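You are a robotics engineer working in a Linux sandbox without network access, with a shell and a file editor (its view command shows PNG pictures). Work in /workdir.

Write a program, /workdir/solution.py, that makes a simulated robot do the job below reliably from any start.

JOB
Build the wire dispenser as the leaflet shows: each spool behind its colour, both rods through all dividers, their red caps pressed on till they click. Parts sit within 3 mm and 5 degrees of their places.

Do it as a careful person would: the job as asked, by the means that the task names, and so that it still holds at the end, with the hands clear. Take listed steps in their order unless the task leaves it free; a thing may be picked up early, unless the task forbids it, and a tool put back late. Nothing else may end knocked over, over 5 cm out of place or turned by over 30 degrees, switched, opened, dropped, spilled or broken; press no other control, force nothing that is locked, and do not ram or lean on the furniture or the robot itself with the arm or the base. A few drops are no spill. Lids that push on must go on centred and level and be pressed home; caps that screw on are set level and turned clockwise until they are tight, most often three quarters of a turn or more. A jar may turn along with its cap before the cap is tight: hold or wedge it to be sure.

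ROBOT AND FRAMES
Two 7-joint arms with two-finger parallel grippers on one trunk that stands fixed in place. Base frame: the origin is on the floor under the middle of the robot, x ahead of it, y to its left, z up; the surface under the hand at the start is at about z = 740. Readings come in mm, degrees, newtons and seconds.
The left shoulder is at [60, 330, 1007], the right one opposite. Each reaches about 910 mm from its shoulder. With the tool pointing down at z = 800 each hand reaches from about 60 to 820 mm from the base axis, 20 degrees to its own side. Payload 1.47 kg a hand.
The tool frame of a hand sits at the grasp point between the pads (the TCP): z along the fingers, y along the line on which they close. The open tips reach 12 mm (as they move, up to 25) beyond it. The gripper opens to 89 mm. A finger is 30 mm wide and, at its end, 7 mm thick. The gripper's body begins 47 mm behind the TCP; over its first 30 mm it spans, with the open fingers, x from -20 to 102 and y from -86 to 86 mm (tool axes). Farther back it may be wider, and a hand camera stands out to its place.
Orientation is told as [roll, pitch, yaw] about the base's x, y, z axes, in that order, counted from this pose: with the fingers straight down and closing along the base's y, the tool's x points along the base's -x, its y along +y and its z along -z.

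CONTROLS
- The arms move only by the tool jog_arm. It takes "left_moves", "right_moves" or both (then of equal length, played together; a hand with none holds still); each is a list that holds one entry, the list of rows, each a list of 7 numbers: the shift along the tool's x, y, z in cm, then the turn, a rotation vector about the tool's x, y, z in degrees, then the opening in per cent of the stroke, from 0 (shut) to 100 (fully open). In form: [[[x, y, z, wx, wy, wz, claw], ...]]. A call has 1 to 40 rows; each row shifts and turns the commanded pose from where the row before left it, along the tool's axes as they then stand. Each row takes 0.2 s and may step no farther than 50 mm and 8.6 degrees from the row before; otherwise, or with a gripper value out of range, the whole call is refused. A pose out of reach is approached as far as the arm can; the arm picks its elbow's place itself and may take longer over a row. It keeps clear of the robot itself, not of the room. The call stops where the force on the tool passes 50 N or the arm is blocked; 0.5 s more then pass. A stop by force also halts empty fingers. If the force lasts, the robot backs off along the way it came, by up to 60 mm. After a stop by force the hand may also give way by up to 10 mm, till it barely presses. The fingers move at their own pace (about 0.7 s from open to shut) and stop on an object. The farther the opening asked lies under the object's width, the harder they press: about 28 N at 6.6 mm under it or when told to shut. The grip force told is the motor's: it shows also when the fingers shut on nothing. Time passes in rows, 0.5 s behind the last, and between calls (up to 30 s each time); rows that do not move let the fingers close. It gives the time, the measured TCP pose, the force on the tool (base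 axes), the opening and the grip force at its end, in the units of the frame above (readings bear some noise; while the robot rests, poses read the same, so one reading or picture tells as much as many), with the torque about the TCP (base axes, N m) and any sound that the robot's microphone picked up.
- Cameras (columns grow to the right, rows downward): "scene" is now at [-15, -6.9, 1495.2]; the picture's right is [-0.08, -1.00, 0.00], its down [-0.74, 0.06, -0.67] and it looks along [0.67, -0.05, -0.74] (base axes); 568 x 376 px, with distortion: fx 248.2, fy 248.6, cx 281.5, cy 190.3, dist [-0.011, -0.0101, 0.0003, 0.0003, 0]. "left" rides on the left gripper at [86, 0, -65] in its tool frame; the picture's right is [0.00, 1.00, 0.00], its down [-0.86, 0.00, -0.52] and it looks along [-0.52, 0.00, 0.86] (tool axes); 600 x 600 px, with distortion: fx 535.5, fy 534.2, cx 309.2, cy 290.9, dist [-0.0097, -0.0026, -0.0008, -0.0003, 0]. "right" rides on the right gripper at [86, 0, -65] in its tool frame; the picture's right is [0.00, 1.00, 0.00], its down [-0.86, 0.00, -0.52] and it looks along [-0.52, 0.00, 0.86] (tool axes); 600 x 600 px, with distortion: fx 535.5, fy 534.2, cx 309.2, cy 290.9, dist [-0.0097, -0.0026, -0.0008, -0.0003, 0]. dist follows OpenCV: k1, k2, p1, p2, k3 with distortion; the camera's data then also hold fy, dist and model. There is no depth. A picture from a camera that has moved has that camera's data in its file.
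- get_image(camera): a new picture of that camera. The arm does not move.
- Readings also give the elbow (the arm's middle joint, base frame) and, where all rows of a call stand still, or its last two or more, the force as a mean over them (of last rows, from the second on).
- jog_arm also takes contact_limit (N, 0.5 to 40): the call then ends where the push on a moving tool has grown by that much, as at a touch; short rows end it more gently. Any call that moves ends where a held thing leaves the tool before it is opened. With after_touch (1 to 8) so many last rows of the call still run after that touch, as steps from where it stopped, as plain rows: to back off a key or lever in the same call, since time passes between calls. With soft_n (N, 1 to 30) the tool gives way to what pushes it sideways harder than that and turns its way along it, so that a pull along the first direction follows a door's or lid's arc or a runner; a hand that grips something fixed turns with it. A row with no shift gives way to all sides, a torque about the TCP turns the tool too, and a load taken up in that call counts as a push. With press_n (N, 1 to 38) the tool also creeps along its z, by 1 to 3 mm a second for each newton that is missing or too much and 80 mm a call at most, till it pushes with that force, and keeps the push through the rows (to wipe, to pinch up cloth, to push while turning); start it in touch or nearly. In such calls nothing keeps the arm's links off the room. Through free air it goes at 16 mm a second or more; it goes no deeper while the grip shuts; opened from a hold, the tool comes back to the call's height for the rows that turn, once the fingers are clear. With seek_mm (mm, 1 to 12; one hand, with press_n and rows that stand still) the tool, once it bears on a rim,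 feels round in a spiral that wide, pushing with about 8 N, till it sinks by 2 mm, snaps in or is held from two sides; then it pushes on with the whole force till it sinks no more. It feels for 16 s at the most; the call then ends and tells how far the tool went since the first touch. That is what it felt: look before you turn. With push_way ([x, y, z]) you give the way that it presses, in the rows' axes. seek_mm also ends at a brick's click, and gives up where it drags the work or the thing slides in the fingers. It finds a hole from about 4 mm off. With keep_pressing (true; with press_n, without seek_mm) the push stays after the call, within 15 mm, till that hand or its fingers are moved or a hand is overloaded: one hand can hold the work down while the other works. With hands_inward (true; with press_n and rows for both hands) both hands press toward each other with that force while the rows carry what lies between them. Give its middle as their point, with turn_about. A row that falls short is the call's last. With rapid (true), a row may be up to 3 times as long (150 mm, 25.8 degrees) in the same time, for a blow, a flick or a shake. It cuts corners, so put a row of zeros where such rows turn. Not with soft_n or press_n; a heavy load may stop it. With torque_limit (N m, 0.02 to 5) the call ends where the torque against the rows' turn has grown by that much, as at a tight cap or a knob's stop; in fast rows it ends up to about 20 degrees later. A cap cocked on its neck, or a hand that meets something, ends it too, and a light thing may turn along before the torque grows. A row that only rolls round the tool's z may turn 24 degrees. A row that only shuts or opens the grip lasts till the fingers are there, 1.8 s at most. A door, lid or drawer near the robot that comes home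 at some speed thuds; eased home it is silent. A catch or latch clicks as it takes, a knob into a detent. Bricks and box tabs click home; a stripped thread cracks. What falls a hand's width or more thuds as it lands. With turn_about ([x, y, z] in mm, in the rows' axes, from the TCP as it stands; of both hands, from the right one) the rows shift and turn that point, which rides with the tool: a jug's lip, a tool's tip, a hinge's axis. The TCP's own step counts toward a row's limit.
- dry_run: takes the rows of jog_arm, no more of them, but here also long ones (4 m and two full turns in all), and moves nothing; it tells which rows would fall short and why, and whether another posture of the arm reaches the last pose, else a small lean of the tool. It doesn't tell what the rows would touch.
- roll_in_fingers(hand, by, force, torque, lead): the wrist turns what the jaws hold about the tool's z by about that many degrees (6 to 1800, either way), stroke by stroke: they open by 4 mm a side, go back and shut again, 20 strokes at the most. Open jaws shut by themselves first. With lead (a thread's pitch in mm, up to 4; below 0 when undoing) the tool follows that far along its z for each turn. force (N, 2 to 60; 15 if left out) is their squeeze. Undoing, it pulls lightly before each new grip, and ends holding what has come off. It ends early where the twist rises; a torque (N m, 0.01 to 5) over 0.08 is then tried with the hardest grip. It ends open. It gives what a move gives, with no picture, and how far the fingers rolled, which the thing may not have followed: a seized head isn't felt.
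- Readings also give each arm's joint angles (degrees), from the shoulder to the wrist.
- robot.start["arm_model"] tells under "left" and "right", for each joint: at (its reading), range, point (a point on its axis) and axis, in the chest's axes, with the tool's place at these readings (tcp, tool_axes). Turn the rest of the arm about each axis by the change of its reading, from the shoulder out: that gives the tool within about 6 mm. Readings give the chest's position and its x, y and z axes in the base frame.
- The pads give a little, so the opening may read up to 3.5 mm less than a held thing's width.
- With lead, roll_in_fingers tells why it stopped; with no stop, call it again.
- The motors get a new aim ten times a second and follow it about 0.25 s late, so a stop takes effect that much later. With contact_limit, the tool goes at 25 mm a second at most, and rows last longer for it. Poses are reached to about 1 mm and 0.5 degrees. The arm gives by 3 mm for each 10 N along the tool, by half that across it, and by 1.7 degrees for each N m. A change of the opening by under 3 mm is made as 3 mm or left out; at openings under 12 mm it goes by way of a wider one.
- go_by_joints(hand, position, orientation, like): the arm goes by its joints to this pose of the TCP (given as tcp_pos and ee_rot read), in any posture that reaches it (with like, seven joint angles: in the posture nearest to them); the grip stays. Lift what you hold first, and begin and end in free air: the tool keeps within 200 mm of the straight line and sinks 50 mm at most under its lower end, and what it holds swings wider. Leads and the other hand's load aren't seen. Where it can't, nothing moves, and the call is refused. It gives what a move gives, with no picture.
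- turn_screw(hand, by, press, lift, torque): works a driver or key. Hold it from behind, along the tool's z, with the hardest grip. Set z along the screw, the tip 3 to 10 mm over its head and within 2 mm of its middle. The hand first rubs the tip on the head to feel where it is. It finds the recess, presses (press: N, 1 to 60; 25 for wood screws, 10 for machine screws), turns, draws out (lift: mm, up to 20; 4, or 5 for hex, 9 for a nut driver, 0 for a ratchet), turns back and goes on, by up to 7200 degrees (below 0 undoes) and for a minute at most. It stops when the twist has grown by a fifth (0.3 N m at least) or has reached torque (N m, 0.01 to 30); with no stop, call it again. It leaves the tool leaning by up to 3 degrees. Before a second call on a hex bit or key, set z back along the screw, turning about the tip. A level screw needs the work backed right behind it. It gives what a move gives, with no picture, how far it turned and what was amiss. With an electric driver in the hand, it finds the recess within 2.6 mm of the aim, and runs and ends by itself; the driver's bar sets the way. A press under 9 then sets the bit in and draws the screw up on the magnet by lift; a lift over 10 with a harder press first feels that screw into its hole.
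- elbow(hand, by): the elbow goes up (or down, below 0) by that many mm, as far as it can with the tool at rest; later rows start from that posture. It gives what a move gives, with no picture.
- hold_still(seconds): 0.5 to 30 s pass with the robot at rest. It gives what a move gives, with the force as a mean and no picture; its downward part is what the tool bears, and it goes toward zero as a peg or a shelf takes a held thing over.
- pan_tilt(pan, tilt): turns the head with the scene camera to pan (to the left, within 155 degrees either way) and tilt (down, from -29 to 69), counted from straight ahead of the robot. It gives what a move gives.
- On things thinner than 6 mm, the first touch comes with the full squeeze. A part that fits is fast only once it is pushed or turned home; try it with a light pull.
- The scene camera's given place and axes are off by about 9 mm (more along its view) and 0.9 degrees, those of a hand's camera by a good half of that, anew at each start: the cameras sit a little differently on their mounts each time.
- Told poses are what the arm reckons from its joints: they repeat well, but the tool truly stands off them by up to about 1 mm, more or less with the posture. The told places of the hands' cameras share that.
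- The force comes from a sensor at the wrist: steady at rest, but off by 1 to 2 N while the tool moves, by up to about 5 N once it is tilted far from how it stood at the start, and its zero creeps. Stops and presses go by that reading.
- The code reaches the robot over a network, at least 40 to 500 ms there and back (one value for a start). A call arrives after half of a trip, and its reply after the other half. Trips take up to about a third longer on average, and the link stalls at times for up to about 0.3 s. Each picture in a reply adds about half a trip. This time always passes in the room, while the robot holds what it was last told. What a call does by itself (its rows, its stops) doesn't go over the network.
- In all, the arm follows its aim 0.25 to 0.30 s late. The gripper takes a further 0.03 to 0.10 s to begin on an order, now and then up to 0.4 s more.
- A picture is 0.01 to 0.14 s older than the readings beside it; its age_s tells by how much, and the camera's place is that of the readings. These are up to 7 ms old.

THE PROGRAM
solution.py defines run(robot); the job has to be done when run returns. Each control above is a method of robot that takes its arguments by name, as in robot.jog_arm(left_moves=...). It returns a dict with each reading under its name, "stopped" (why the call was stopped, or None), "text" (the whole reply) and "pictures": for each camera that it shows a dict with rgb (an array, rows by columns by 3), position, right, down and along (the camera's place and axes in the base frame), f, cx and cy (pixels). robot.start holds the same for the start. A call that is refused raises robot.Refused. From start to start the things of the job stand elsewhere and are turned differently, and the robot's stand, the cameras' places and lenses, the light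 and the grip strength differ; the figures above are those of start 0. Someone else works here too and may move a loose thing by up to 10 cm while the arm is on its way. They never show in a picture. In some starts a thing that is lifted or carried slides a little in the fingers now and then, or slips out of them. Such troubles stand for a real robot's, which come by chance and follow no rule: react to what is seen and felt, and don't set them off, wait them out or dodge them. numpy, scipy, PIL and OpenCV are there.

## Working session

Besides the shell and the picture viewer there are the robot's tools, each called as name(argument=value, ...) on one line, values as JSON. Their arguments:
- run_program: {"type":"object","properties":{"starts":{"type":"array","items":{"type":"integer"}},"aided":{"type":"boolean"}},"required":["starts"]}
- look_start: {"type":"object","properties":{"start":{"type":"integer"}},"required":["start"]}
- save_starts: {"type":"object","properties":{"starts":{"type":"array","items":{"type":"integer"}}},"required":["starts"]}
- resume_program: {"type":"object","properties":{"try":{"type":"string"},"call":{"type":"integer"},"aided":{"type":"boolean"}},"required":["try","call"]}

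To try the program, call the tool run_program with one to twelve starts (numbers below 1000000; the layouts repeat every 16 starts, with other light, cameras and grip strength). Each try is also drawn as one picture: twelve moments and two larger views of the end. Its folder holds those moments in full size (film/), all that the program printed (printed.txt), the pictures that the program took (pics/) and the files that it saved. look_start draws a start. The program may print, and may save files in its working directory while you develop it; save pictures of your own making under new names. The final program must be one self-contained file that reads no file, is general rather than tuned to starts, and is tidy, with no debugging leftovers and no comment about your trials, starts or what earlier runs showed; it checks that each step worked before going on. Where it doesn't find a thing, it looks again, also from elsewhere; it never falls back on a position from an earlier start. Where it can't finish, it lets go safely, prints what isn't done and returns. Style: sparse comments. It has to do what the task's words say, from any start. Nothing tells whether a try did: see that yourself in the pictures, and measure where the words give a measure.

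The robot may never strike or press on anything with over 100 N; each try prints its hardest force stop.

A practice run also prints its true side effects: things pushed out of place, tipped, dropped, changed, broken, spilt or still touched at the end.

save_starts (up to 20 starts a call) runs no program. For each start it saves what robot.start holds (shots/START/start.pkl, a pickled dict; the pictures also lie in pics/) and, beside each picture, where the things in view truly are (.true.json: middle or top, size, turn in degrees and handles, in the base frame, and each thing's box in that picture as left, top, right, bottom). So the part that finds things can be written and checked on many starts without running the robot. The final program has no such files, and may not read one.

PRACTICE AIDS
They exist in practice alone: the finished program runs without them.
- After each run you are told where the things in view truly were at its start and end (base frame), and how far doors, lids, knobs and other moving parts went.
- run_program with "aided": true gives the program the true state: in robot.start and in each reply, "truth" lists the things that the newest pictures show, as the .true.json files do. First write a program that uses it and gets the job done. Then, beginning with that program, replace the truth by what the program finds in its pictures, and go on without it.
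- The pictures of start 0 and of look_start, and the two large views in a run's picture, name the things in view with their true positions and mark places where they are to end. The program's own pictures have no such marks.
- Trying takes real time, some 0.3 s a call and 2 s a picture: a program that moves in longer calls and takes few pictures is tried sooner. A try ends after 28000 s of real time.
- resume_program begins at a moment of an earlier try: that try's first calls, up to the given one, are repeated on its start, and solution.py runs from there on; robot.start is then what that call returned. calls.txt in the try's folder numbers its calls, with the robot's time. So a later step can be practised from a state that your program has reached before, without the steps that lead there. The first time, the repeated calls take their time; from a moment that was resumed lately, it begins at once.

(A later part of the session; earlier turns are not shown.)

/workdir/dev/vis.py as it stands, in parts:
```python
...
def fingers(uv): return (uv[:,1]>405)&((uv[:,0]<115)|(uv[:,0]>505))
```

View /workdir/pics/m1.png

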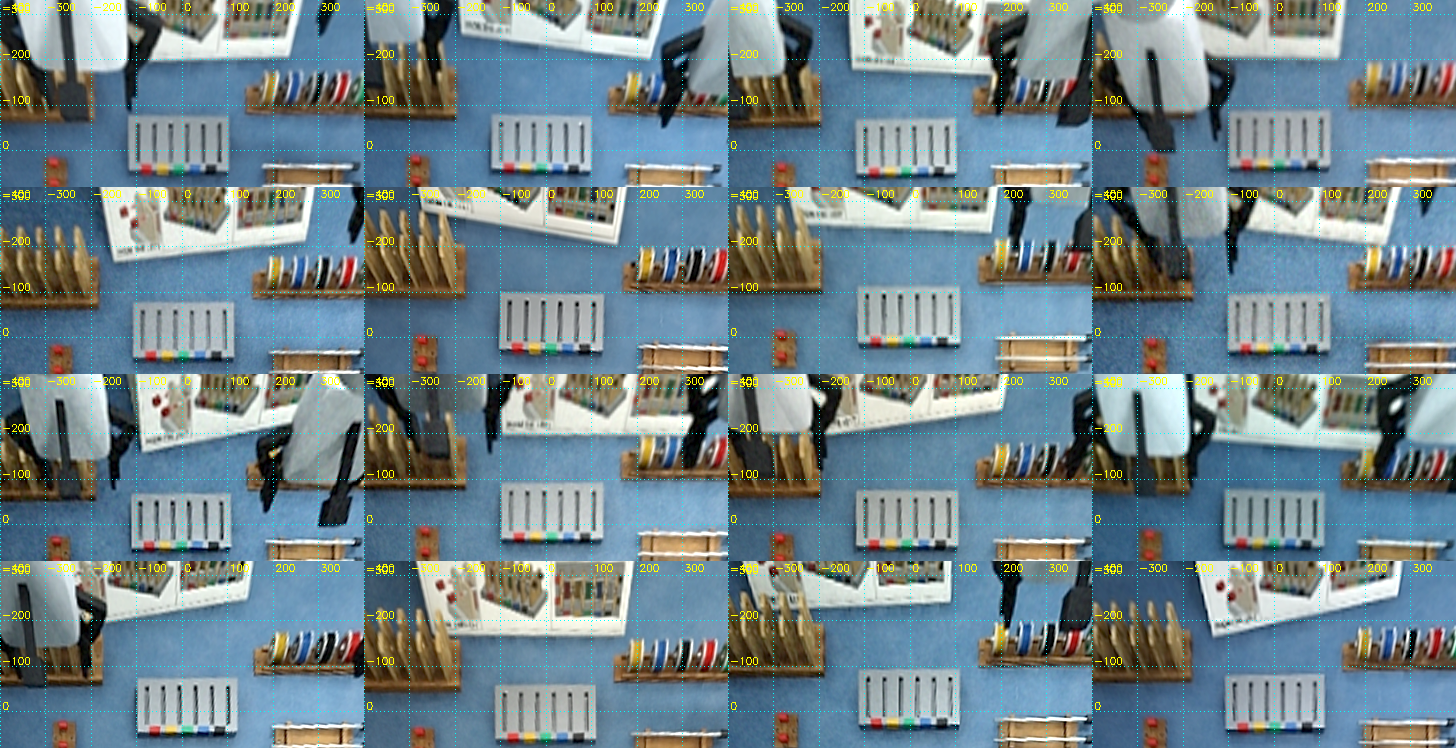

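```bash
mkdir -p /workdir/src; cd /workdir; cat > src/10_geom.py <<'EOF'
"""Builds the wire dispenser: dividers, spools, rods, caps. Lengths in mm, angles in degrees."""
import itertools

import cv2
import numpy as np
from scipy.optimize import least_squares, linear_sum_assignment
from scipy.spatial.transform import Rotation

TABLE_Z = 740.0
BASE_H = 22.0
SLOT_DEPTH = 14.0
PITCH = 35.0
SLOTS = [(2.5 - i) * PITCH for i in range(6)]
BAYS = [(2 - i) * PITCH for i in range(5)]
DIVIDER_H = 82.0
TOP = DIVIDER_H - SLOT_DEPTH
HOLE_X, HOLE_Z = 23.0, TOP - 11.0
AXLE_Z = TOP - 38.0
OUTER = SLOTS[0] + 4.0
SHAFT, HEAD = 197.0, 15.0
CAP_L = 17.0
STROKE = 88.8
HUES = {'red': 0.0, 'yellow': 46.0, 'green': 150.0, 'blue': 216.0}
COLOURS = [*HUES, 'black']


class Trouble(Exception):
    pass


# ---------------------------------------------------------------- poses (4 x 4)

def frame(p=(0, 0, 0), R=np.eye(3)):
    T = np.eye(4)
    T[:3, :3], T[:3, 3] = R, p
    return T


def shift(x=0.0, y=0.0, z=0.0):
    return frame((x, y, z))


def turn(x=0.0, y=0.0, z=0.0):
    return frame(R=Rotation.from_rotvec([x, y, z], degrees=True).as_matrix())


def nudge(v):
    return shift(*v[:3]) @ turn(*v[3:6])


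def offset(T):
    return np.r_[T[:3, 3], Rotation.from_matrix(T[:3, :3]).as_rotvec(degrees=True)]


def inv(T):
    return frame(-T[:3, :3].T @ T[:3, 3], T[:3, :3].T)


def apply(T, P):
    return np.asarray(P, float) @ T[:3, :3].T + T[:3, 3]


def heading(T):
    return np.degrees(np.arctan2(T[1, 0] - T[0, 1], T[0, 0] + T[1, 1]))


def level(T):
    return shift(*T[:3, 3]) @ turn(z=heading(T))


def wrap(angle, period=360.0):
    return (angle + period / 2) % period - period / 2


def unit(v):
    return v / np.maximum(np.linalg.norm(v, axis=-1, keepdims=True), 1e-9)


def apart(A, B):
    return np.linalg.norm(A[:3, 3] - B[:3, 3])


DOWN = frame(R=np.diag([-1.0, 1.0, -1.0]))


def tool(yaw, lean=0.0):
    """Fingers down at this yaw, then swung toward the camera's side by lean."""
    return turn(z=yaw) @ DOWN @ turn(y=lean)


def tip_reach(opening):
    return 25.0 - 13.0 * (opening / STROKE) ** 2.6

EOF
cat > src/20_shapes.py <<'EOF'

# ---------------------------------------------------------------- edge models of the parts

class Shape:
    """Edge points with their tangents and the normals of the two faces that meet there."""

    def __init__(self, boxes):
        self.boxes = boxes
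        self.rows = np.zeros((0, 4, 3))
        self.tubes = []

    def line(self, a, b, n1, n2, gap=4.0):
        a, b = np.array(a, float), np.array(b, float)
        length = np.linalg.norm(b - a)
        count = max(3, int(length / gap))
        end = min(2.0, 0.3 * length) / length
        self.add([(a + (b - a) * t, unit(b - a), n1, n2) for t in np.linspace(end, 1 - end, count)])

    def outline(self, corners, normal, side=1.0, gap=4.0):
        corners = np.array(corners, float)
        for a, b in zip(corners, np.roll(corners, -1, 0)):
            wall = unit(np.cross(b - a, normal)) * side if side else normal
            self.line(a, b, normal, wall, gap)

    def rim(self, centre, radius, facing, side=1.0, count=32):
        face = np.array([0.0, facing, 0.0])
        for a in np.arange(count) * 2 * np.pi / count:
            out = np.array([np.cos(a), 0.0, np.sin(a)])
            self.add([(centre + radius * out, (-out[2], 0, out[0]), face, out * side if side else face)])

    def tube(self, radius, y0, y1, gap=4.0):
        self.tubes += [(radius, y) for y in np.linspace(y0, y1, max(2, int(abs(y1 - y0) / gap)))]

    def add(self, rows):
        self.rows = np.concatenate([self.rows, np.array(rows, float)])

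    def seen_from(self, eye):
        P, T, N1, N2 = self.rows.transpose(1, 0, 2)
        sight = unit(eye - P)
        a, b = (sight * N1).sum(1), (sight * N2).sum(1)
        # A crease beside a face seen at a grazing angle blurs into that face's far edge.
        keep = (np.maximum(a, b) > 0.12) & ~((np.minimum(a, b) > 0.0) & (np.minimum(a, b) < 0.15))
        P, T = P[keep], T[keep]
        if self.tubes:
            radius, y = np.array(self.tubes).T
            spread = np.arccos(np.minimum(radius / np.hypot(eye[0], eye[2]), 1.0))
            for way in (-1, 1):
                a = np.arctan2(eye[2], eye[0]) + way * spread
                P = np.vstack([P, np.c_[radius * np.cos(a), y, radius * np.sin(a)]])
                T = np.vstack([T, np.tile([0.0, 1.0, 0.0], (len(y), 1))])
        return P, T

    def solid(self, pose, grow=1.0):
        return [(pose, np.array(lo) - grow, np.array(hi) + grow) for lo, hi in self.boxes]


def rectangle(x0, x1, y0, y1):
    return [(x0, y0, 0), (x1, y0, 0), (x1, y1, 0), (x0, y1, 0)]


def base_shape():
    """Origin in the middle of the top; the colour tags lie along the -x edge."""
    s, up = Shape([((-58, -108, -BASE_H), (58, 108, 0))]), (0, 0, 1)
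    s.outline(rectangle(-57.85, 57.85, -107.6, 107.6), up, 0, 5.0)
    for y in SLOTS:
        s.outline(rectangle(-42.45, 42.45, y - 4.42, y + 4.42), up, 0, 8.0)
    for y in BAYS:
        s.line((-46, y - 12, 0.2), (-46, y + 12, 0.2), up, up)
        for side in (-12, 12):
            s.line((-58, y + side, 0.2), (-46, y + side, 0.2), up, up)
    return s


def divider_shape():
    """Origin in the middle of the foot; y runs through the sheet."""
    s = Shape([((-42, -4, 0), (42, 4, DIVIDER_H))])
    half = [(41.9, 0), (41.9, 75.8), (35, 82), (9, 82), (4.5, 74), (4.5, 40)]
    ring = half + [(-x, z) for x, z in half[::-1]]
    for facing in (-1, 1):
        s.outline([(x, 3.95 * facing, z) for x, z in ring], (0, facing, 0), -facing, 3.0)
        for x in (-HOLE_X, HOLE_X):
            s.rim(np.array([x, 4.0 * facing, DIVIDER_H - 11]), 3.8, facing, 0, 12)
    ring = np.array([(x, 0, z) for x, z in ring], float)
    walls = unit(np.cross(np.roll(ring, -1, 0) - ring, (0, -1, 0)))
    for i, corner in enumerate(ring):
        s.line(corner - (0, 4, 0), corner + (0, 4, 0), walls[i - 1], walls[i], 2.0)
    return s


def spool_shape():
    """Origin in the middle; y is the axis."""
    s = Shape([((-25, -12.5, -25), (25, 12.5, 25))])
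    for facing in (-1, 1):
        s.rim(np.array([0, 12.5 * facing, 0]), 25.0, facing, count=56)
        s.tube(25.0, 10.8 * facing, 11.8 * facing)
        s.tube(4.0, 15.3 * facing, 16.3 * facing)
    s.tube(22.3, -7, 7, 2.5)
    return s


def rod_shape():
    """Origin at the head's shoulder; y runs to the tip."""
    s = Shape([((-3, 0, -3), (3, SHAFT, 3)), ((-8, -HEAD, -8), (8, 0, 8))])
    s.tube(3.0, 3, SHAFT - 4, 3.0)
    s.tube(8.0, -HEAD + 2, -2, 2.0)
    s.rim(np.zeros(3), 8.0, 1, count=24)
    s.rim(np.array([0, -HEAD, 0]), 8.0, -1, count=24)
    return s


def cap_shape():
    """Origin in the middle; the bore opens toward -y."""
    s = Shape([((-8, -CAP_L / 2, -8), (8, CAP_L / 2, 8))])
    s.tube(8.0, -7, 7, 1.5)
    for facing in (-1, 1):
        s.rim(np.array([0, facing * CAP_L / 2, 0]), 8.0, facing, count=36)
    s.rim(np.array([0, -CAP_L / 2, 0]), 3.3, -1, 0, 16)
    return s


BASE, DIVIDER, SPOOL, ROD, CAP = base_shape(), divider_shape(), spool_shape(), rod_shape(), cap_shape()


def hand_solid(pose, opening):
    o, tip = opening / 2, tip_reach(opening)
    boxes = [((-35, -90, -160), (35, 90, -40))]
    for lo, hi in (((-16, o - 0.5, tip - 20), (16, o + 8.5, tip + 1)), ((-17, o - 0.5, -45), (17, o + 24, tip - 17))):
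        boxes += [(lo, hi), ((lo[0], -hi[1], lo[2]), (hi[0], -lo[1], hi[2]))]
    return [(pose, np.array(lo, float), np.array(hi, float)) for lo, hi in boxes]


def hidden(eye, P, solids):
    out = np.zeros(len(P), bool)
    for pose, lo, hi in solids:
        back = inv(pose)
        start = apply(back, eye)
        way = apply(back, P) - start
        way[np.abs(way) < 1e-9] = 1e-9
        a, b = (lo - start) / way, (hi - start) / way
        enter, leave = np.minimum(a, b).max(1), np.maximum(a, b).min(1)
        out |= (enter < leave) & (enter < 1) & (leave > 0)
    return out

EOF
cat > src/30_view.py <<'EOF'

# ---------------------------------------------------------------- pictures

class View:
    """A picture with its camera's pose and the solids known to stand in it, all in one frame."""

    def __init__(self, picture, mount=np.eye(4), gains=np.ones(3), solids=()):
        u, _, vt = np.linalg.svd(np.array([picture[k] for k in ('right', 'down', 'along')], float).T)
        self.told = frame(picture['position'], u @ vt)
        self.pose = self.told @ mount
        self.focal = np.array([picture['f'], picture.get('fy', picture['f'])], float)
        self.centre = np.array([picture['cx'], picture['cy']], float)
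        self.dist = np.array(picture.get('dist', np.zeros(5)), float)
        self.solids = list(solids)
        rgb = cv2.GaussianBlur(np.asarray(picture['rgb'], np.float32), (0, 0), 0.8) * np.float32(gains)
        self.rgb = rgb * np.float32(70.0 / max(rgb.mean(), 1.0))
        self.size = np.array(rgb.shape[1::-1])
        self.hsv = cv2.cvtColor(cv2.GaussianBlur(self.rgb, (0, 0), 0.9), cv2.COLOR_RGB2HSV)

    @property
    def eye(self):
        return self.pose[:3, 3]

    def move_by(self, T):
        self.pose = T @ self.pose
        self.solids = [(T @ pose, lo, hi) for pose, lo, hi in self.solids]

    def project(self, P):
        q = (np.asarray(P, float) - self.eye) @ self.pose[:3, :3]
        depth = np.maximum(q[..., 2], 1.0)
        x, y = np.clip(q[..., 0] / depth, -1.6, 1.6), np.clip(q[..., 1] / depth, -1.6, 1.6)
        k1, k2, p1, p2, k3 = self.dist
        r2 = x * x + y * y
        g = 1 + r2 * (k1 + r2 * (k2 + r2 * k3))
        bent = np.stack([x * g + 2 * p1 * x * y + p2 * (r2 + 2 * x * x),
                         y * g + p1 * (r2 + 2 * y * y) + 2 * p2 * x * y], -1)
        return bent * self.focal + self.centre

    def on_level(self, uv, z):
        K = np.array([[self.focal[0], 0, self.centre[0]], [0, self.focal[1], self.centre[1]], [0, 0, 1]])
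        flat = cv2.undistortPoints(np.array(uv, float).reshape(-1, 1, 2), K, self.dist)[:, 0]
        ray = np.c_[flat, np.ones(len(flat))] @ self.pose[:3, :3].T
        return self.eye + ray * ((z - self.eye[2]) / np.minimum(ray[:, 2], -0.05))[:, None]

    def inside(self, uv, margin=0):
        return ((uv >= margin) & (uv <= self.size - 1 - margin)).all(-1)

    def shows(self, P, solids=(), margin=4):
        return self.inside(self.project(P), margin) & ~hidden(self.eye, P, self.solids + list(solids))

    def colour_at(self, P):
        return sample(self.rgb, self.project(P))

    def plan(self, z, step):
        """The picture as a map of the level z: the points, their colours, and which of them are seen."""
        rim = self.on_level(np.array([(0, 0), (0, 1), (1, 0), (1, 1)]) * (self.size - 1), z)[:, :2]
        lo, hi = np.maximum(rim.min(0), self.eye[:2] - 450), np.minimum(rim.max(0), self.eye[:2] + 450)
        x, y = np.meshgrid(np.arange(lo[0], hi[0], step), np.arange(lo[1], hi[1], step))
        P = np.stack([x, y, np.full_like(x, z)], -1)
        return P, self.colour_at(P), self.shows(P.reshape(-1, 3), margin=1).reshape(x.shape)


def sample(image, uv):
    uv = np.asarray(uv, np.float32)
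    flat = uv.reshape(-1, 2)
    padded = np.resize(flat, (len(flat) // 1000 + 1, 1000, 2))
    out = cv2.remap(image, padded, None, cv2.INTER_LINEAR, borderMode=cv2.BORDER_REPLICATE)
    return out.reshape(-1, *image.shape[2:])[:len(flat)].reshape(*uv.shape[:-1], *image.shape[2:])


def visible_edges(shape, view, pose, solids):
    P, T = shape.seen_from(apply(inv(pose), view.eye))
    keep = view.shows(apply(pose, P), solids, margin=6)
    return P[keep], T[keep]


def find_edges(view, pose, P, T, reach):
    """For each model point, the best colour step within reach pixels across its edge."""
    uv = view.project(apply(pose, P))
    along = unit(view.project(apply(pose, P + 0.3 * T)) - uv)
    across = np.c_[-along[:, 1], along[:, 0]]
    s = np.arange(-reach - 1, reach + 1.01, 0.5)
    grid = uv[:, None] + s[:, None] * across[:, None]
    profile = np.mean([sample(view.rgb, grid + k * along[:, None]) for k in (-2, -1, 0, 1, 2)], 0)
    step = np.linalg.norm(profile[:, 2:] - profile[:, :-2], axis=2)
    floor = 0.035 * np.linalg.norm(profile[:, 2:-2], axis=2) + 1.5
    a, b, c, s = step[:, :-2], step[:, 1:-1], step[:, 2:], s[2:-2]
    merit = np.where((b >= a) & (b >= c) & (b > floor), np.sqrt(b) * np.exp(-0.7 * (s / reach) ** 2), 0)
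    i = np.arange(len(P)), merit.argmax(1)
    at = s[i[1]] + 0.25 * (a[i] - c[i]) / np.minimum(a[i] - 2 * b[i] + c[i], -1e-6)
    return uv + at[:, None] * across, across, merit[i] > 0, at


def misfit(view, pose, P, uv, across):
    return ((view.project(apply(pose, P)) - uv) * across).sum(1)


def match(shape, view, pose, solids, reach):
    P, T = visible_edges(shape, view, pose, solids)
    if not len(P):
        return P, np.zeros((0, 2)), np.zeros((0, 2))
    uv, across, found, _ = find_edges(view, pose, P, T, reach)
    return P[found], uv[found], across[found]


def support(shape, views, pose, solids=()):
    """The share of the model's visible edge points that lie on an edge in the pictures."""
    hits = []
    for view in views:
        P, T = visible_edges(shape, view, pose, solids)
        if len(P):
            _, _, found, at = find_edges(view, pose, P, T, 3)
            hits += list(found & (np.abs(at) < 1.3))
    return np.sum(hits) / max(len(hits), 20)


def solve(residuals, x, prior, scale):
    """Gauss-Newton with Cauchy weights; prior is the spread allowed to each unknown."""
    for _ in range(4):
        r = residuals(x)
        J = np.stack([(residuals(x + 1e-3 * e) - r) / 1e-3 for e in np.eye(len(x))], 1)
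        w = 1 / (1 + (r / scale) ** 2) / max(scale, 1.0) ** 2
        x = x - np.linalg.solve(J.T @ (J * w[:, None]) + np.diag(prior ** -2.0), J.T @ (w * r) + x / prior ** 2)
    return x


def fit(shape, views, pose, prior, solids=(), reaches=(8, 5, 3, 2)):
    x, prior = np.zeros(6), np.array(prior, float)
    for reach in reaches:
        pairs = [(view, match(shape, view, pose @ nudge(x), solids, reach)) for view in views]

        def residuals(x):
            at = pose @ nudge(x)
            return np.concatenate([misfit(view, at, *m) for view, m in pairs])

        x = solve(residuals, x, prior, max(0.6, reach / 4))
    pose = pose @ nudge(x)
    return pose, support(shape, views, pose, solids)


def vote(shape, views, pose, trials, solids=(), blur=2.0):
    """How well the outline lies on edges at each of the trial poses near pose."""
    trials, total = np.array(trials), 0
    for view in views:
        P, T = visible_edges(shape, view, pose, solids)
        if len(P) < 8:
            continue
        pick = np.linspace(0, len(P) - 1, min(len(P), 110)).astype(int)
        soft = cv2.GaussianBlur(np.log(view.rgb + 12), (0, 0), blur)
        gx, gy = (cv2.Sobel(soft, -1, *d) * blur / 8 for d in ((1, 0), (0, 1)))
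        uv, ahead = (view.project(np.einsum('nij,mj->nmi', trials[:, :3, :3], Q) + trials[:, None, :3, 3])
                     for Q in (P[pick], P[pick] + T[pick]))
        along = unit(ahead - uv)
        gx, gy = sample(gx, uv), sample(gy, uv)
        across = np.linalg.norm(gy * along[..., :1] - gx * along[..., 1:], axis=-1)
        lengthwise = np.linalg.norm(gx * along[..., :1] + gy * along[..., 1:], axis=-1)
        total = total + (view.inside(uv) * (across - lengthwise) / (across + lengthwise + 0.12)).mean(1)
    return total + np.zeros(len(trials))


def search(shape, views, pose, spans, prior, solids=(), keep=4):
    """Tries a grid of offsets (half span, step) about pose and fits the best few."""
    axes = [np.arange(-span, span + 1e-6, step) if span else [0.0] for span, step in spans]
    grid = np.array(list(itertools.product(*axes)))
    trials = np.tile(np.eye(4), (len(grid), 1, 1))
    trials[:, :3, 3], trials[:, :3, :3] = grid[:, :3], Rotation.from_rotvec(grid[:, 3:], degrees=True).as_matrix()
    trials = pose @ trials
    score, steps, fits = vote(shape, views, pose, trials, solids), np.array([s for _, s in spans]), []
    for _ in range(keep):
        best = score.argmax()
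        fits.append(fit(shape, views, trials[best], prior, solids, (6, 4, 3, 2)))
        score[(np.abs(grid - grid[best]) < 1.5 * steps + 1e-6).all(1)] = -np.inf
    return max(fits, key=lambda f: f[1])

EOF
cat > src/40_find.py <<'EOF'

# ---------------------------------------------------------------- finding things

def traits(rgb):
    """Blueness and greyness, which hardly depend on the light."""
    log = np.log(rgb + 4)
    blue = log[..., 2] - log[..., 0]
    return blue, log.mean(-1)


def spot_base(view, top_z, loaded):
    """Candidate poses of the base, by matching its plan against the picture's."""
    step = 2.0
    P, rgb, seen = view.plan(top_z, step)
    blue, light = traits(rgb)
    table = np.median(np.sort(blue[seen])[seen.sum() // 2:])
    plain = np.clip((table - blue) / 0.45, 0, 1)
    bright = np.clip((light - np.median(light[seen]) + 0.35) / 0.35, 0, 1)
    tinted = np.clip((np.ptp(np.log(rgb + 4), axis=-1) - 0.75) / 0.4, 0, 1)
    grey = np.where(seen, 2 * plain * bright * (1 - tinted) - 1, 0).astype(np.float32)
    half = 70
    grey = cv2.copyMakeBorder(grey, half, half, half, half, cv2.BORDER_CONSTANT)
    u, v = np.meshgrid(*[np.arange(-half, half + 1) * step] * 2)
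    found = []
    for yaw in range(-180, 180, 4):
        c, s = np.cos(np.radians(yaw)), np.sin(np.radians(yaw))
        x, y = c * u + s * v, c * v - s * u
        plate = (abs(x) < 58) & (abs(y) < 108)
        middle = (abs(x) < 42) & (abs(y) < OUTER)
        tags = plate & (x < -46) & (abs(y) < 82) & (abs(wrap(y, PITCH)) < 12)
        slots = middle & (abs(wrap(y + PITCH / 2, PITCH)) < 4.4)
        around = (abs(x) < 68) & (abs(y) < 118) & ~plate
        margin = plate & ~tags & ~middle
        pattern = margin / margin.sum() - 0.6 * around / around.sum() - 0.4 * tags / tags.sum()
        if not loaded:
            pattern += 0.5 * (middle & ~slots) / (middle & ~slots).sum() - 0.5 * slots / slots.sum()
        score = cv2.matchTemplate(grey, pattern.astype(np.float32), cv2.TM_CCORR)
        at = np.unravel_index(score.argmax(), score.shape)
        found.append((score[at] / (2 if loaded else 3), shift(*P[at]) @ turn(z=yaw)))
    found.sort(key=lambda f: -f[0])
    return [pose for score, pose in found[:3] if score > 0.35]


def calibrate(views, mount, base):
    """The camera's true seat on the hand and the base's pose, from several views of the bare base."""
    x = np.zeros(12)
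    prior = np.array([6, 6, 8, 1, 1, 1, 20, 20, 5, 0.1, 0.1, 5], float)

    def seat(x):
        for view in views:
            view.pose = view.told @ mount @ nudge(x[:6])
        return base @ nudge(x[6:])

    seat(x)
    loose = (8, 8, 8, 0.7, 0.7, 3)
    poses = [search(BASE, [view], base, [(12, 3), (12, 3), (8, 8), (0, 1), (0, 1), (0, 1)], loose, keep=2)
             for view in views]
    views = [view for view, (_, share) in zip(views, poses) if share > 0.55]
    poses = [pose for pose, share in poses if share > 0.55]
    if len(views) < 4:
        return None
    for reach, scale in ((2, 20.0), (4, 1.5), (2, 0.8)):
        pairs = [(view, match(BASE, view, pose, (), reach)) for view, pose in zip(views, poses)]

        def residuals(x):
            pose = seat(x)
            return np.concatenate([misfit(view, pose, *m) for view, m in pairs]) * (20 if scale > 2 else 1)

        x = solve(residuals, x, prior, scale * (20 if scale > 2 else 1))
        poses = [seat(x)] * len(views)
    if min(support(BASE, [view], poses[0]) for view in views) < 0.4:
        return None
    return mount @ nudge(x[:6]), level(poses[0])

EOF
cat > src/50_arm.py <<'EOF'

# ---------------------------------------------------------------- arms

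class Arm:
    def __init__(self, rig, name):
        self.rig, self.name = rig, name
        self.side = 1 if name == 'left' else -1
        self.aim = self.pose
        self.claw = 0.0 if self.read('grip_force') > 10 else min(self.opening, STROKE)
        # The yaw is kept unwrapped, on the side of the wrist's end stop where the wrist now is.
        guess = self.side * (self.read('joint angles')[6] + 180)
        self.yaw = guess + wrap(heading(self.aim @ DOWN) - guess)
        self.mount, self.gains = np.eye(4), np.ones(3)
        self.base = None

    def read(self, what):
        return self.rig.last[f'{self.name}_{what}']

    @property
    def pose(self):
        R = Rotation.from_euler('xyz', self.read('ee_rot'), degrees=True).as_matrix()
        return frame(self.read('tcp_pos'), R) @ DOWN

    @property
    def opening(self):
        return self.read('opening')

    @property
    def force(self):
        return np.array(self.read('ft_force'), float)

    def reaches(self, pose, slack=0.0):
        shoulder = np.array([60.0, 330.0 * self.side, 1007.0])
        axis = pose[:3, 2]
        way = pose[:3, 3] - 247 * axis - shoulder
        wrist = way - 76 * unit(way - axis * (way @ axis))
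        return np.linalg.norm(wrist) < 636 - slack

    def legs(self, goal, step):
        start, yaw0 = self.aim, self.yaw
        yaw1 = yaw0 + wrap(heading(goal @ DOWN) - yaw0)
        if abs(yaw1 - yaw0) > 30:
            yaw1 = 180 * self.side + wrap(yaw1 - 180)
        tilt0, tilt1 = (offset(turn(z=-yaw) @ T @ DOWN)[3:] for yaw, T in ((yaw0, start), (yaw1, goal)))
        angle = np.hypot(yaw1 - yaw0, np.linalg.norm(tilt1 - tilt0))
        count = int(max(apart(start, goal) / step, angle / 7.5)) + 1
        self.aim, self.yaw = goal, yaw1
        return [shift(*(start[:3, 3] * (1 - t) + goal[:3, 3] * t)) @ turn(z=yaw0 * (1 - t) + yaw1 * t)
                @ turn(*(tilt0 * (1 - t) + tilt1 * t)) @ DOWN for t in np.arange(1, count + 1) / count]

    def move(self, *goals, opening=None, step=42.0, touch=None, rest=2):
        """Straight legs through the goals. Returns whether the hand got there without a stop."""
        if opening is not None:
            self.claw = opening
        path = [self.aim]
        for goal in goals:
            path += self.legs(goal, step)
        path += [self.aim] * rest
        moves = [offset(inv(a) @ b) for a, b in zip(path, path[1:])]
        rows = [[*map(float, m[:3] / 10), *map(float, m[3:]), float(self.claw / STROKE * 100)] for m in moves]
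        limit = {'contact_limit': touch} if touch else {}
        for first in range(0, len(rows), 40):
            reply = self.rig.call('jog_arm', **{f'{self.name}_moves': [rows[first:first + 40]]}, **limit)
            if reply['stopped'] or 'out of reach' in reply['text']:
                self.resume(path[first:first + 41], "row's line" in (reply['stopped'] or ''))
                return False
        lag = offset(inv(self.aim) @ self.pose)
        if np.linalg.norm(self.force) < 3.5 and rest:
            self.aim = self.aim @ nudge(0.25 * lag)
        return True

    def resume(self, path, on_line):
        here = self.pose
        nearest = min(range(1, len(path)), key=lambda i: apart(path[i], here) + apart(path[i - 1], here)
                      - apart(path[i], path[i - 1]) + np.linalg.norm(offset(inv(path[i]) @ here)[3:]))
        a, b = path[nearest - 1], path[nearest]
        self.aim = here
        if on_line and apart(a, b) > 0.01:
            way = unit(b[:3, 3] - a[:3, 3])
            self.aim = frame(a[:3, 3] + way * (way @ (here[:3, 3] - a[:3, 3])), b[:3, :3])
        guess = self.side * (self.read('joint angles')[6] + 180)
        self.yaw = guess + wrap(heading(self.aim @ DOWN) - guess)

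    def go(self, *goals, **options):
        if not self.move(*goals, **options):
            raise Trouble(f'the {self.name} hand did not get where it was sent')

    def grip(self, opening):
        self.move(opening=opening, rest=3)

    def travel(self, goal, clear_z, opening=None):
        """Up to clear_z, across, and down to the goal."""
        up, over = self.aim.copy(), goal.copy()
        up[2, 3], over[2, 3] = max(up[2, 3], clear_z), max(over[2, 3], clear_z)
        self.go(*([up] if apart(up, self.aim) > 1 else []), over, goal, opening=opening)

    def look(self):
        picture = self.rig.robot.get_image(camera=self.name)['pictures'][self.name]
        solids = [s for arm in self.rig.arms for s in hand_solid(arm.pose, arm.opening)]
        return View(picture, self.mount, self.gains, solids)

    def viewpoint(self, target, distance, yaw=180.0, slant=0.0, roll=0.0):
        """The tool pose whose camera looks at target; slant 0 is straight down, more looks past the fingers."""
        R = turn(z=yaw) @ turn(x=roll) @ tool(0, 31 - slant)
        eye = np.array([86.0, 0, -65]) + distance * np.array([-0.517, 0, 0.856])
        return shift(*(np.asarray(target) - R[:3, :3] @ eye)) @ R


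class Rig:
    def __init__(self, robot):
        self.robot, self.last = robot, robot.start
        self.arms = []
        self.arms = [Arm(self, 'left'), Arm(self, 'right')]

    def call(self, name, **arguments):
        self.last = getattr(self.robot, name)(**arguments)
        return self.last

EOF
cat > dev/shim.py <<'EOF'

# ---- development shim
import pickle as _pk, time as _time
_LOG = open('log.txt', 'w')
np.set_printoptions(precision=2, suppress=True, linewidth=170)
def log(*a): print(*a, file=_LOG, flush=True)
class _Rec:
    def __init__(s, robot):
        s._r = robot; s.start = robot.start; s.Refused = robot.Refused; s.n = 0; s.pics = 0
        s._f = open('replies.pkl', 'wb'); s._dump('start', {}, robot.start)
    def _dump(s, name, kw, r):
        r = dict(r)
        if r.get('pictures'): r['pictures'] = {c: {k: v for k, v in p.items() if k != 'rgb'} for c, p in r['pictures'].items()}
        _pk.dump((name, kw, r), s._f); s._f.flush()
    def __getattr__(s, name):
        def f(**kw):
            r = getattr(s._r, name)(**kw); s.n += 1; s._dump(name, kw, r)
            if name == 'get_image':
                s.pics += 1; log(f'  #{s.n} pic {s.pics}', kw['camera'])
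            elif 'time_s' in r:
                for h in ('left', 'right'):
                    if h + '_moves' in kw or kw.get('hand') == h:
                        ex = [l for l in r['text'].split('\n') if not l.startswith(('left_', 'right_', 'chest', 'head', 'time_s', 'stops so')) and 'joints allow' not in l]
                        log(f'  #{s.n} {h[0]}', r[h+'_tcp_pos'], r[h+'_ee_rot'], 'F', r[h+'_ft_force'], 'op', r[h+'_opening'], r[h+'_grip_force'], 'elb', [int(x) for x in r[h+'_elbow']], 'j7', int(r[h+'_joint angles'][6]), 't', r['time_s'], ' | '.join(ex)[:230])
            return r
        return f
_run = run
def run(robot):
    try: _run(_Rec(robot))
    except Exception:
        import traceback; log(traceback.format_exc()); raise
EOF
cat > dev/m1.py <<'EOF'
def run(robot):
    rig = Rig(robot); L, R = rig.arms
    for a in rig.arms:
        a.go(shift(430, 270 * a.side, 1020) @ frame(R=a.aim[:3, :3]))
    for a in rig.arms:
        a.go(shift(430, 270 * a.side, 1020) @ tool(180, 15), opening=STROKE)
    L.go(L.viewpoint((620, 260, 760), 420)); L.look()
    R.go(R.viewpoint((620, -330, 760), 420)); R.look()
    L.go(L.viewpoint((600, -30, 760), 420)); v = L.look()
    c = spot_base(v, 762, False)
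    base, share = max((fit(BASE, [v], p, (10,10,8,.7,.7,4)) for p in c), key=lambda f: f[1]); log(offset(base), share)
    base = level(base); base[2, 3] = 762
    for a in rig.arms:
        views = []
        for yaw, slant, roll, d in ((180, 0, 0, 270), (180, 32, 0, 230), (115, 12, 0, 260), (180, 10, 22, 250), (245, 12, 0, 260), (180, -18, 0, 260)):
            a.go(a.viewpoint(base[:3, 3], d, yaw if a is L else -yaw, slant, -roll * a.side)); views.append(a.look())
        out = calibrate(views, a.mount, base)
        a.mount, a.base = out
        log('mount', offset(a.mount), 'base', offset(a.base), [round(support(BASE, [v], a.base), 2) for v in views])
        B = a.base
        for p, d in ([((110, 300, 40), 330), ((-63, 270, 0), 180)] if a is L else [((111, -290, 10), 330), ((-70, -285, 0), 280)]):
            a.travel(a.viewpoint(apply(B, p), d, 180, 5), 900); a.look()
        a.travel(shift(430, 270 * a.side, 1020) @ tool(180, 15), 950)
EOF
cat > build.sh <<'EOF'
#!/bin/bash
# build.sh [extra files]: development build
cd /workdir; cat src/*.py "$@" dev/shim.py > solution.py; cat src/*.py > dev/sol.py
EOF
chmod +x build.sh; ./build.sh dev/m1.py; cd dev; cat > t6.py <<'EOF'
from sol import *
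import pickle,time
np.set_printoptions(precision=2, suppress=True, linewidth=170)
for s in range(16):
    d=pickle.load(open(f'../shots/{s}/start.pkl','rb'))
    for c in ('left','right'):
        v=View(d['pictures'][c],solids=hand_solid(frame(d[c+'_tcp_pos'])@DOWN,88.8)); t=time.time()
        cs=spot_base(v,762,False)
        if cs:
            b,sh=max((fit(BASE,[v],p,(10,10,8,.7,.7,4)) for p in cs),key=lambda f:f[1]); print(s,c,offset(b),round(sh,2),round(time.time()-t,2))
EOF
python3 t6.py
```

```text
0 left [583.2  -69.88 770.77  -0.2   -0.21   0.25] 1.0 0.8
1 left [589.42 -70.24 756.05   0.18  -0.33  -0.32] 1.0 0.48
1 right [585.86 -65.78 769.93   0.32  -0.16  -0.07] 0.96 0.43
2 left [591.77 -73.66 758.4    0.22   0.17  -0.75] 1.0 0.46
2 right [585.81 -68.41 764.35   0.24  -0.36   0.7 ] 0.97 0.58
3 left [636.07 -21.98 765.37  -0.28  -0.69  -0.06] 1.0 0.46
6 right [587.39  33.9  776.54   0.46  -0.51  -0.08] 0.97 0.58
7 left [584.59 -17.2  766.17   0.53  -0.08  -0.03] 0.99 0.52
8 left [590.64 -67.78 751.86   0.4    0.29  -0.14] 1.0 0.49
8 right [590.92 -73.56 756.45   0.25  -0.16  -0.09] 0.97 0.62
9 left [586.5  -78.51 767.95  -0.1   -0.38  -0.74] 1.0 0.61
9 right [585.65 -64.21 769.13   0.11  -0.09  -0.35] 0.97 0.79
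10 left [592.42 -66.56 757.26   0.11   0.28  -0.02] 1.0 0.42
11 left [ 592.73 -121.59  754.94    0.06   -0.04   -0.43] 1.0 0.42
11 right [ 580.96 -120.04  767.75   -0.31    0.05    0.51] 1.0 0.61
12 left [ 589.95 -113.63  760.06   -0.02    0.1    -0.04] 1.0 0.48
12 right [ 593.9  -121.69  765.91    0.41    0.47   -0.35] 0.99 0.6
14 right [590.17  34.3  776.72   0.37  -0.14  -0.22] 1.0 0.56
```

run_program(starts=[0,3,6,11])

```text
start 0: the program ran to its end; ended at 86 s after 44 calls; force stops 0; side effects: none; picture: runs/007_start0/film.png
truly, at the start (base frame, mm): plywood divider middle [698.0, 323.0, 787.0], turned -90.0 degrees; plywood divider middle [698.0, 286.0, 787.0], turned -90.0 degrees; plywood divider middle [698.0, 249.0, 787.0], turned -90.0 degrees; plywood divider middle [698.0, 211.0, 787.0], turned -90.0 degrees; plywood divider middle [698.0, 174.0, 787.0], turned -90.0 degrees; plywood divider middle [698.0, 137.0, 787.0], turned -90.0 degrees; red spool middle [699.0, -410.0, 771.0], turned 180.0 degrees; yellow spool middle [699.0, -260.0, 771.0], turned -180.0 degrees; green spool middle [699.0, -460.0, 771.0], turned -180.0 degrees; blue spool middle [699.0, -310.0, 771.0], turned -180.0 degrees; black spool middle [699.0, -360.0, 771.0], turned 180.0 degrees; locking rod middle [497.0, -355.0, 761.0], turned 0.0 degrees; locking rod middle [539.0, -355.0, 761.0], turned -180.0 degrees; rod cap middle [503.0, 200.0, 758.0], turned -173.0 degrees; rod cap middle [547.0, 200.0, 758.0], turned -173.0 degrees; dispenser base middle [588.0, -70.0, 751.0], turned -90.0 degrees
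truly, at the end (base frame, mm): plywood divider middle [698.0, 323.0, 787.0], turned -90.0 degrees; plywood divider middle [698.0, 286.0, 787.0], turned -90.0 degrees; plywood divider middle [698.0, 249.0, 787.0], turned -90.0 degrees; plywood divider middle [698.0, 211.0, 787.0], turned -90.0 degrees; plywood divider middle [698.0, 174.0, 787.0], turned -90.0 degrees; plywood divider middle [698.0, 137.0, 787.0], turned -90.0 degrees; yellow spool middle [699.0, -260.0, 771.0], turned -180.0 degrees; blue spool middle [699.0, -310.0, 771.0], turned -180.0 degrees; locking rod middle [497.0, -355.0, 761.0], turned 0.0 degrees; locking rod middle [539.0, -355.0, 761.0], turned -180.0 degrees; rod cap middle [503.0, 200.0, 758.0], turned -173.0 degrees; rod cap middle [547.0, 200.0, 758.0], turned -173.0 degrees; dispenser base middle [588.0, -70.0, 751.0], turned -90.0 degrees

start 3: the program ran to its end; ended at 83 s after 44 calls; force stops 0; side effects: none; picture: runs/007_start3/film.png
truly, at the start (base frame, mm): plywood divider middle [748.0, 373.0, 787.0], turned -90.0 degrees; plywood divider middle [748.0, 336.0, 787.0], turned -90.0 degrees; plywood divider middle [748.0, 299.0, 787.0], turned -90.0 degrees; plywood divider middle [748.0, 262.0, 787.0], turned -90.0 degrees; plywood divider middle [748.0, 225.0, 787.0], turned -90.0 degrees; plywood divider middle [748.0, 188.0, 787.0], turned -90.0 degrees; red spool middle [749.0, -360.0, 771.0], turned -180.0 degrees; yellow spool middle [749.0, -210.0, 771.0], turned -180.0 degrees; green spool middle [749.0, -410.0, 771.0], turned -180.0 degrees; blue spool middle [749.0, -260.0, 771.0], turned -180.0 degrees; black spool middle [749.0, -310.0, 771.0], turned -180.0 degrees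; locking rod middle [547.0, -305.0, 761.0], turned 0.0 degrees; locking rod middle [589.0, -305.0, 761.0], turned -180.0 degrees; rod cap middle [553.0, 250.0, 758.0], turned -173.0 degrees; rod cap middle [597.0, 250.0, 758.0], turned -173.0 degrees; dispenser base middle [638.0, -20.0, 751.0], turned -90.0 degrees
truly, at the end (base frame, mm): plywood divider middle [748.0, 373.0, 787.0], turned -90.0 degrees; plywood divider middle [748.0, 336.0, 787.0], turned -90.0 degrees; plywood divider middle [748.0, 299.0, 787.0], turned -90.0 degrees; plywood divider middle [748.0, 262.0, 787.0], turned -90.0 degrees; plywood divider middle [748.0, 225.0, 787.0], turned -90.0 degrees; plywood divider middle [748.0, 188.0, 787.0], turned -90.0 degrees; yellow spool middle [749.0, -210.0, 771.0], turned -180.0 degrees; blue spool middle [749.0, -260.0, 771.0], turned -180.0 degrees; black spool middle [749.0, -310.0, 771.0], turned -180.0 degrees; locking rod middle [547.0, -305.0, 761.0], turned 0.0 degrees; locking rod middle [589.0, -305.0, 761.0], turned -180.0 degrees; rod cap middle [553.0, 250.0, 758.0], turned -173.0 degrees; rod cap middle [597.0, 250.0, 758.0], turned -173.0 degrees; dispenser base middle [638.0, -20.0, 751.0], turned -90.0 degrees

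start 6: the program ran to its end; ended at 90 s after 44 calls; force stops 0; side effects: none; picture: runs/007_start6/film.png
truly, at the start (base frame, mm): plywood divider middle [698.0, 423.0, 787.0], turned -90.0 degrees; plywood divider middle [698.0, 386.0, 787.0], turned -90.0 degrees; plywood divider middle [698.0, 349.0, 787.0], turned -90.0 degrees; plywood divider middle [698.0, 312.0, 787.0], turned -90.0 degrees; plywood divider middle [698.0, 275.0, 787.0], turned -90.0 degrees; plywood divider middle [698.0, 238.0, 787.0], turned -90.0 degrees; red spool middle [699.0, -310.0, 771.0], turned -180.0 degrees; yellow spool middle [699.0, -160.0, 771.0], turned -180.0 degrees; green spool middle [699.0, -360.0, 771.0], turned -180.0 degrees; blue spool middle [699.0, -210.0, 771.0], turned -180.0 degrees; black spool middle [699.0, -260.0, 771.0], turned -180.0 degrees; locking rod middle [497.0, -255.0, 761.0], turned 0.0 degrees; locking rod middle [539.0, -255.0, 761.0], turned -180.0 degrees; rod cap middle [503.0, 300.0, 758.0], turned -173.0 degrees; rod cap middle [547.0, 300.0, 758.0], turned -173.0 degrees; dispenser base middle [588.0, 30.0, 751.0], turned -90.0 degrees
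truly, at the end (base frame, mm): plywood divider middle [698.0, 423.0, 787.0], turned -90.0 degrees; plywood divider middle [698.0, 386.0, 787.0], turned -90.0 degrees; plywood divider middle [698.0, 349.0, 787.0], turned -90.0 degrees; plywood divider middle [698.0, 312.0, 787.0], turned -90.0 degrees; plywood divider middle [698.0, 275.0, 787.0], turned -90.0 degrees; plywood divider middle [698.0, 238.0, 787.0], turned -90.0 degrees; red spool middle [699.0, -310.0, 771.0], turned -180.0 degrees; yellow spool middle [699.0, -160.0, 771.0], turned -180.0 degrees; blue spool middle [699.0, -210.0, 771.0], turned -180.0 degrees; black spool middle [699.0, -260.0, 771.0], turned -180.0 degrees; locking rod middle [497.0, -255.0, 761.0], turned 0.0 degrees; locking rod middle [539.0, -255.0, 761.0], turned -180.0 degrees; rod cap middle [503.0, 300.0, 758.0], turned -173.0 degrees; rod cap middle [547.0, 300.0, 758.0], turned -173.0 degrees; dispenser base middle [588.0, 30.0, 751.0], turned -90.0 degrees

start 11: the program crashed; ended at 30 s after 13 calls; force stops 0; side effects: none; picture: runs/007_start11/film.png
truly, at the start (base frame, mm): plywood divider middle [698.0, 273.0, 787.0], turned -90.0 degrees; plywood divider middle [698.0, 236.0, 787.0], turned -90.0 degrees; plywood divider middle [698.0, 199.0, 787.0], turned -90.0 degrees; plywood divider middle [698.0, 162.0, 787.0], turned -90.0 degrees; plywood divider middle [698.0, 125.0, 787.0], turned -90.0 degrees; plywood divider middle [698.0, 88.0, 787.0], turned -90.0 degrees; red spool middle [699.0, -460.0, 771.0], turned -180.0 degrees; yellow spool middle [699.0, -310.0, 771.0], turned -180.0 degrees; green spool middle [699.0, -510.0, 771.0], turned -180.0 degrees; blue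 spool middle [699.0, -360.0, 771.0], turned -180.0 degrees; black spool middle [699.0, -410.0, 771.0], turned -180.0 degrees; locking rod middle [497.0, -405.0, 761.0], turned 0.0 degrees; locking rod middle [539.0, -405.0, 761.0], turned -180.0 degrees; rod cap middle [503.0, 150.0, 758.0], turned -173.0 degrees; rod cap middle [547.0, 150.0, 758.0], turned -173.0 degrees; dispenser base middle [588.0, -120.0, 751.0], turned -90.0 degrees
truly, at the end (base frame, mm): plywood divider middle [698.0, 125.0, 787.0], turned -90.0 degrees; plywood divider middle [698.0, 88.0, 787.0], turned -90.0 degrees; red spool middle [699.0, -460.0, 771.0], turned -180.0 degrees; yellow spool middle [699.0, -310.0, 771.0], turned -180.0 degrees; green spool middle [699.0, -510.0, 771.0], turned -180.0 degrees; blue spool middle [699.0, -360.0, 771.0], turned -180.0 degrees; black spool middle [699.0, -410.0, 771.0], turned -180.0 degrees; locking rod middle [497.0, -405.0, 761.0], turned 0.0 degrees; locking rod middle [539.0, -405.0, 761.0], turned -180.0 degrees; dispenser base middle [588.0, -120.0, 751.0], turned -90.0 degrees; dispenser leaflet middle [861.0, -160.0, 873.0], turned -92.0 degrees
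Traceback (most recent call last):
  File "solution.py", line 654, in run
    try: _run(_Rec(robot))
         ~~~~^^^^^^^^^^^^^
  File "solution.py", line 618, in run
    a.go(a.viewpoint(base[:3, 3], d, yaw if a is L else -yaw, slant, -roll * a.side)); views.append(a.look())
    ~~~~^^^^^^^^^^^^^^^^^^^^^^^^^^^^^^^^^^^^^^^^^^^^^^^^^^^^^^^^^^^^^^^^^^^^^^^^^^^^^
  File "solution.py", line 570, in go
    raise Trouble(f'the {self.name} hand did not get where it was sent')
<run_path>.Trouble: the left hand did not get where it was sent
```

```bash
cd /workdir; for R in $(ls -d runs/*|tail -4); do echo $R; grep -v "^  #" $R/log.txt; grep -E "stopped|reach|lean" $R/log.txt | cut -c1-300; done; R=$(ls -d runs/*|tail -1); grep "^  #" $R/log.txt | grep -v pic | sed -e 's/F .*elb/elb/' | cut -c1-120
```

```text
runs/007_start0
[587.68 -69.44 771.13   0.11   0.25   0.29] 1.0
mount [-0.37  1.63  9.9   0.29  0.11  0.49] base [587.52 -69.93 761.45   0.     0.    -0.23] [np.float64(0.99), np.float64(0.97), np.float64(0.97), np.float64(0.99), np.float64(0.99), np.float64(0.95)]
mount [ 1.26 -4.69  1.9   0.05 -0.45  0.03] base [587.35 -69.22 761.07   0.     0.    -0.14] [np.float64(0.97), np.float64(0.97), np.float64(1.0), np.float64(0.96), np.float64(0.96), np.float64(0.91)]
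runs/007_start11
[ 585.45 -119.17  752.64   -0.15    0.18   -0.44] 1.0
Traceback (most recent call last):
  File "solution.py", line 654, in run
    try: _run(_Rec(robot))
         ~~~~^^^^^^^^^^^^^
  File "solution.py", line 618, in run
    a.go(a.viewpoint(base[:3, 3], d, yaw if a is L else -yaw, slant, -roll * a.side)); views.append(a.look())
    ~~~~^^^^^^^^^^^^^^^^^^^^^^^^^^^^^^^^^^^^^^^^^^^^^^^^^^^^^^^^^^^^^^^^^^^^^^^^^^^^^
  File "solution.py", line 570, in go
    raise Trouble(f'the {self.name} hand did not get where it was sent')
<run_path>.Trouble: the left hand did not get where it was sent

  #13 l [615.0, -118.8, 896.6] [0.3, 1.0, 180.0] F [-0.1, 0.1, -0.1] op 88.8 0.0 elb [287, 146, 1063] j7 45 t 29.5 left hand out of reach, approached as far as the arm can: row 5 (row 5: the arm is stretched; short by 6.0 mm and 2.0 degrees)
runs/007_start3
[638.01 -19.43 763.28  -0.01   0.63   0.07] 1.0
mount [ 2.28  5.47  2.06  0.82 -0.23  0.76] base [638.08 -20.63 761.97   0.     0.    -0.79] [np.float64(0.94), np.float64(0.92), np.float64(0.96), np.float64(0.98), np.float64(0.99), np.float64(0.88)]
mount [ 1.22  3.61 -9.74 -0.17 -0.38 -0.15] base [638.03 -20.61 762.32   0.     0.     0.07] [np.float64(0.9), np.float64(0.99), np.float64(0.97), np.float64(0.94), np.float64(1.0), np.float64(0.97)]
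runs/007_start6
[583.72  31.86 762.03   0.22   0.24  -0.1 ] 0.985632183908046
mount [ 3.08 -4.63  0.82  0.27 -0.42  1.09] base [589.16  30.6  761.45   0.     0.    -1.27] [np.float64(0.92), np.float64(0.93), np.float64(0.91), np.float64(0.97), np.float64(0.95), np.float64(0.9)]
mount [-2.18 -1.83 11.74  0.46 -0.07 -0.92] base [588.78  30.96 761.53   0.     0.     0.7 ] [np.float64(0.93), np.float64(0.98), np.float64(0.93), np.float64(0.96), np.float64(0.95), np.float64(0.93)]
  #1 l [430.3, 269.8, 1021.0] [0.2, 0.0, 0.0] elb [3, 241, 1285] j7 173 t 2.8 
  #2 r [429.5, -270.1, 1019.3] [0.1, -0.2, -0.1] elb [60, -484, 1261] j7 -144 t 4.7 
  #3 l [430.3, 270.1, 1020.8] [0.1, 15.0, -180.0] elb [-53, 322, 1282] j7 6 t 10.9 
  #4 r [429.6, -269.9, 1019.4] [-0.1, 15.1, 179.9] elb [-38, -394, 1281] j7 20 t 17.2 
  #5 l [580.9, 260.0, 1080.8] [0.0, 30.9, -180.0] elb [45, 319, 1303] j7 10 t 19.3 
  #7 r [581.0, -330.0, 1080.1] [-0.2, 30.8, 180.0] elb [43, -365, 1302] j7 7 t 22.1 
  #9 l [560.7, -29.3, 1080.1] [0.1, 31.0, -179.9] elb [150, 282, 1287] j7 57 t 25.4 
  #11 l [543.5, 32.5, 931.6] [0.1, 31.0, -179.9] elb [145, 294, 1289] j7 69 t 28.7 
  #13 l [618.8, 32.0, 892.7] [0.2, -1.0, -180.0] elb [281, 281, 1199] j7 39 t 31.6 
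  #15 l [581.5, 37.1, 926.8] [0.0, 19.1, 115.1] elb [227, 359, 1251] j7 -26 t 35.4 
  #17 l [571.3, -25.7, 905.7] [-23.3, 19.5, 171.8] elb [236, 220, 1220] j7 62 t 39.0 
  #19 l [581.5, 26.4, 926.9] [-0.1, 19.1, -115.1] elb [236, 236, 1228] j7 114 t 42.9 
  #21 l [497.0, 32.1, 901.4] [-0.1, 49.1, 179.9] elb [119, 287, 1294] j7 118 t 46.7 
  #23 l [687.0, 328.1, 1034.1] [-0.2, 25.9, 179.8] elb [164, 328, 1284] j7 0 t 51.6 
  #25 l [499.4, 301.6, 845.5] [-0.1, 25.9, 179.8] elb [98, 327, 1301] j7 15 t 55.1 
  #27 l [430.2, 269.5, 1020.3] [0.1, 15.3, -180.0] elb [-51, 338, 1283] j7 9 t 58.3 
  #28 r [543.6, 32.1, 931.5] [-0.1, 31.1, -179.9] elb [155, -250, 1278] j7 69 t 61.6 
  #30 r [618.2, 31.4, 893.0] [0.2, -1.2, -179.9] elb [272, -208, 1175] j7 35 t 64.4 
  #32 r [581.4, 26.5, 926.3] [0.0, 18.8, -115.2] elb [218, -281, 1254] j7 -32 t 68.3 
  #34 r [571.2, 89.6, 904.7] [23.3, 19.5, -171.8] elb [214, -148, 1186] j7 55 t 71.9 
  #36 r [581.4, 36.9, 926.7] [-0.1, 19.0, 114.8] elb [222, -164, 1194] j7 108 t 75.8 
  #38 r [497.1, 31.8, 901.6] [-0.2, 48.9, 179.8] elb [124, -241, 1283] j7 115 t 79.6 
  #40 r [683.5, -257.5, 1004.3] [-0.1, 26.1, 179.9] elb [169, -299, 1282] j7 6 t 84.3 
  #42 r [498.4, -254.8, 944.2] [-0.1, 26.1, 179.9] elb [27, -358, 1300] j7 26 t 87.3 
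  #44 r [429.3, -270.1, 1020.1] [-0.1, 15.0, 179.8] elb [-37, -398, 1280] j7 21 t 90.1 
```

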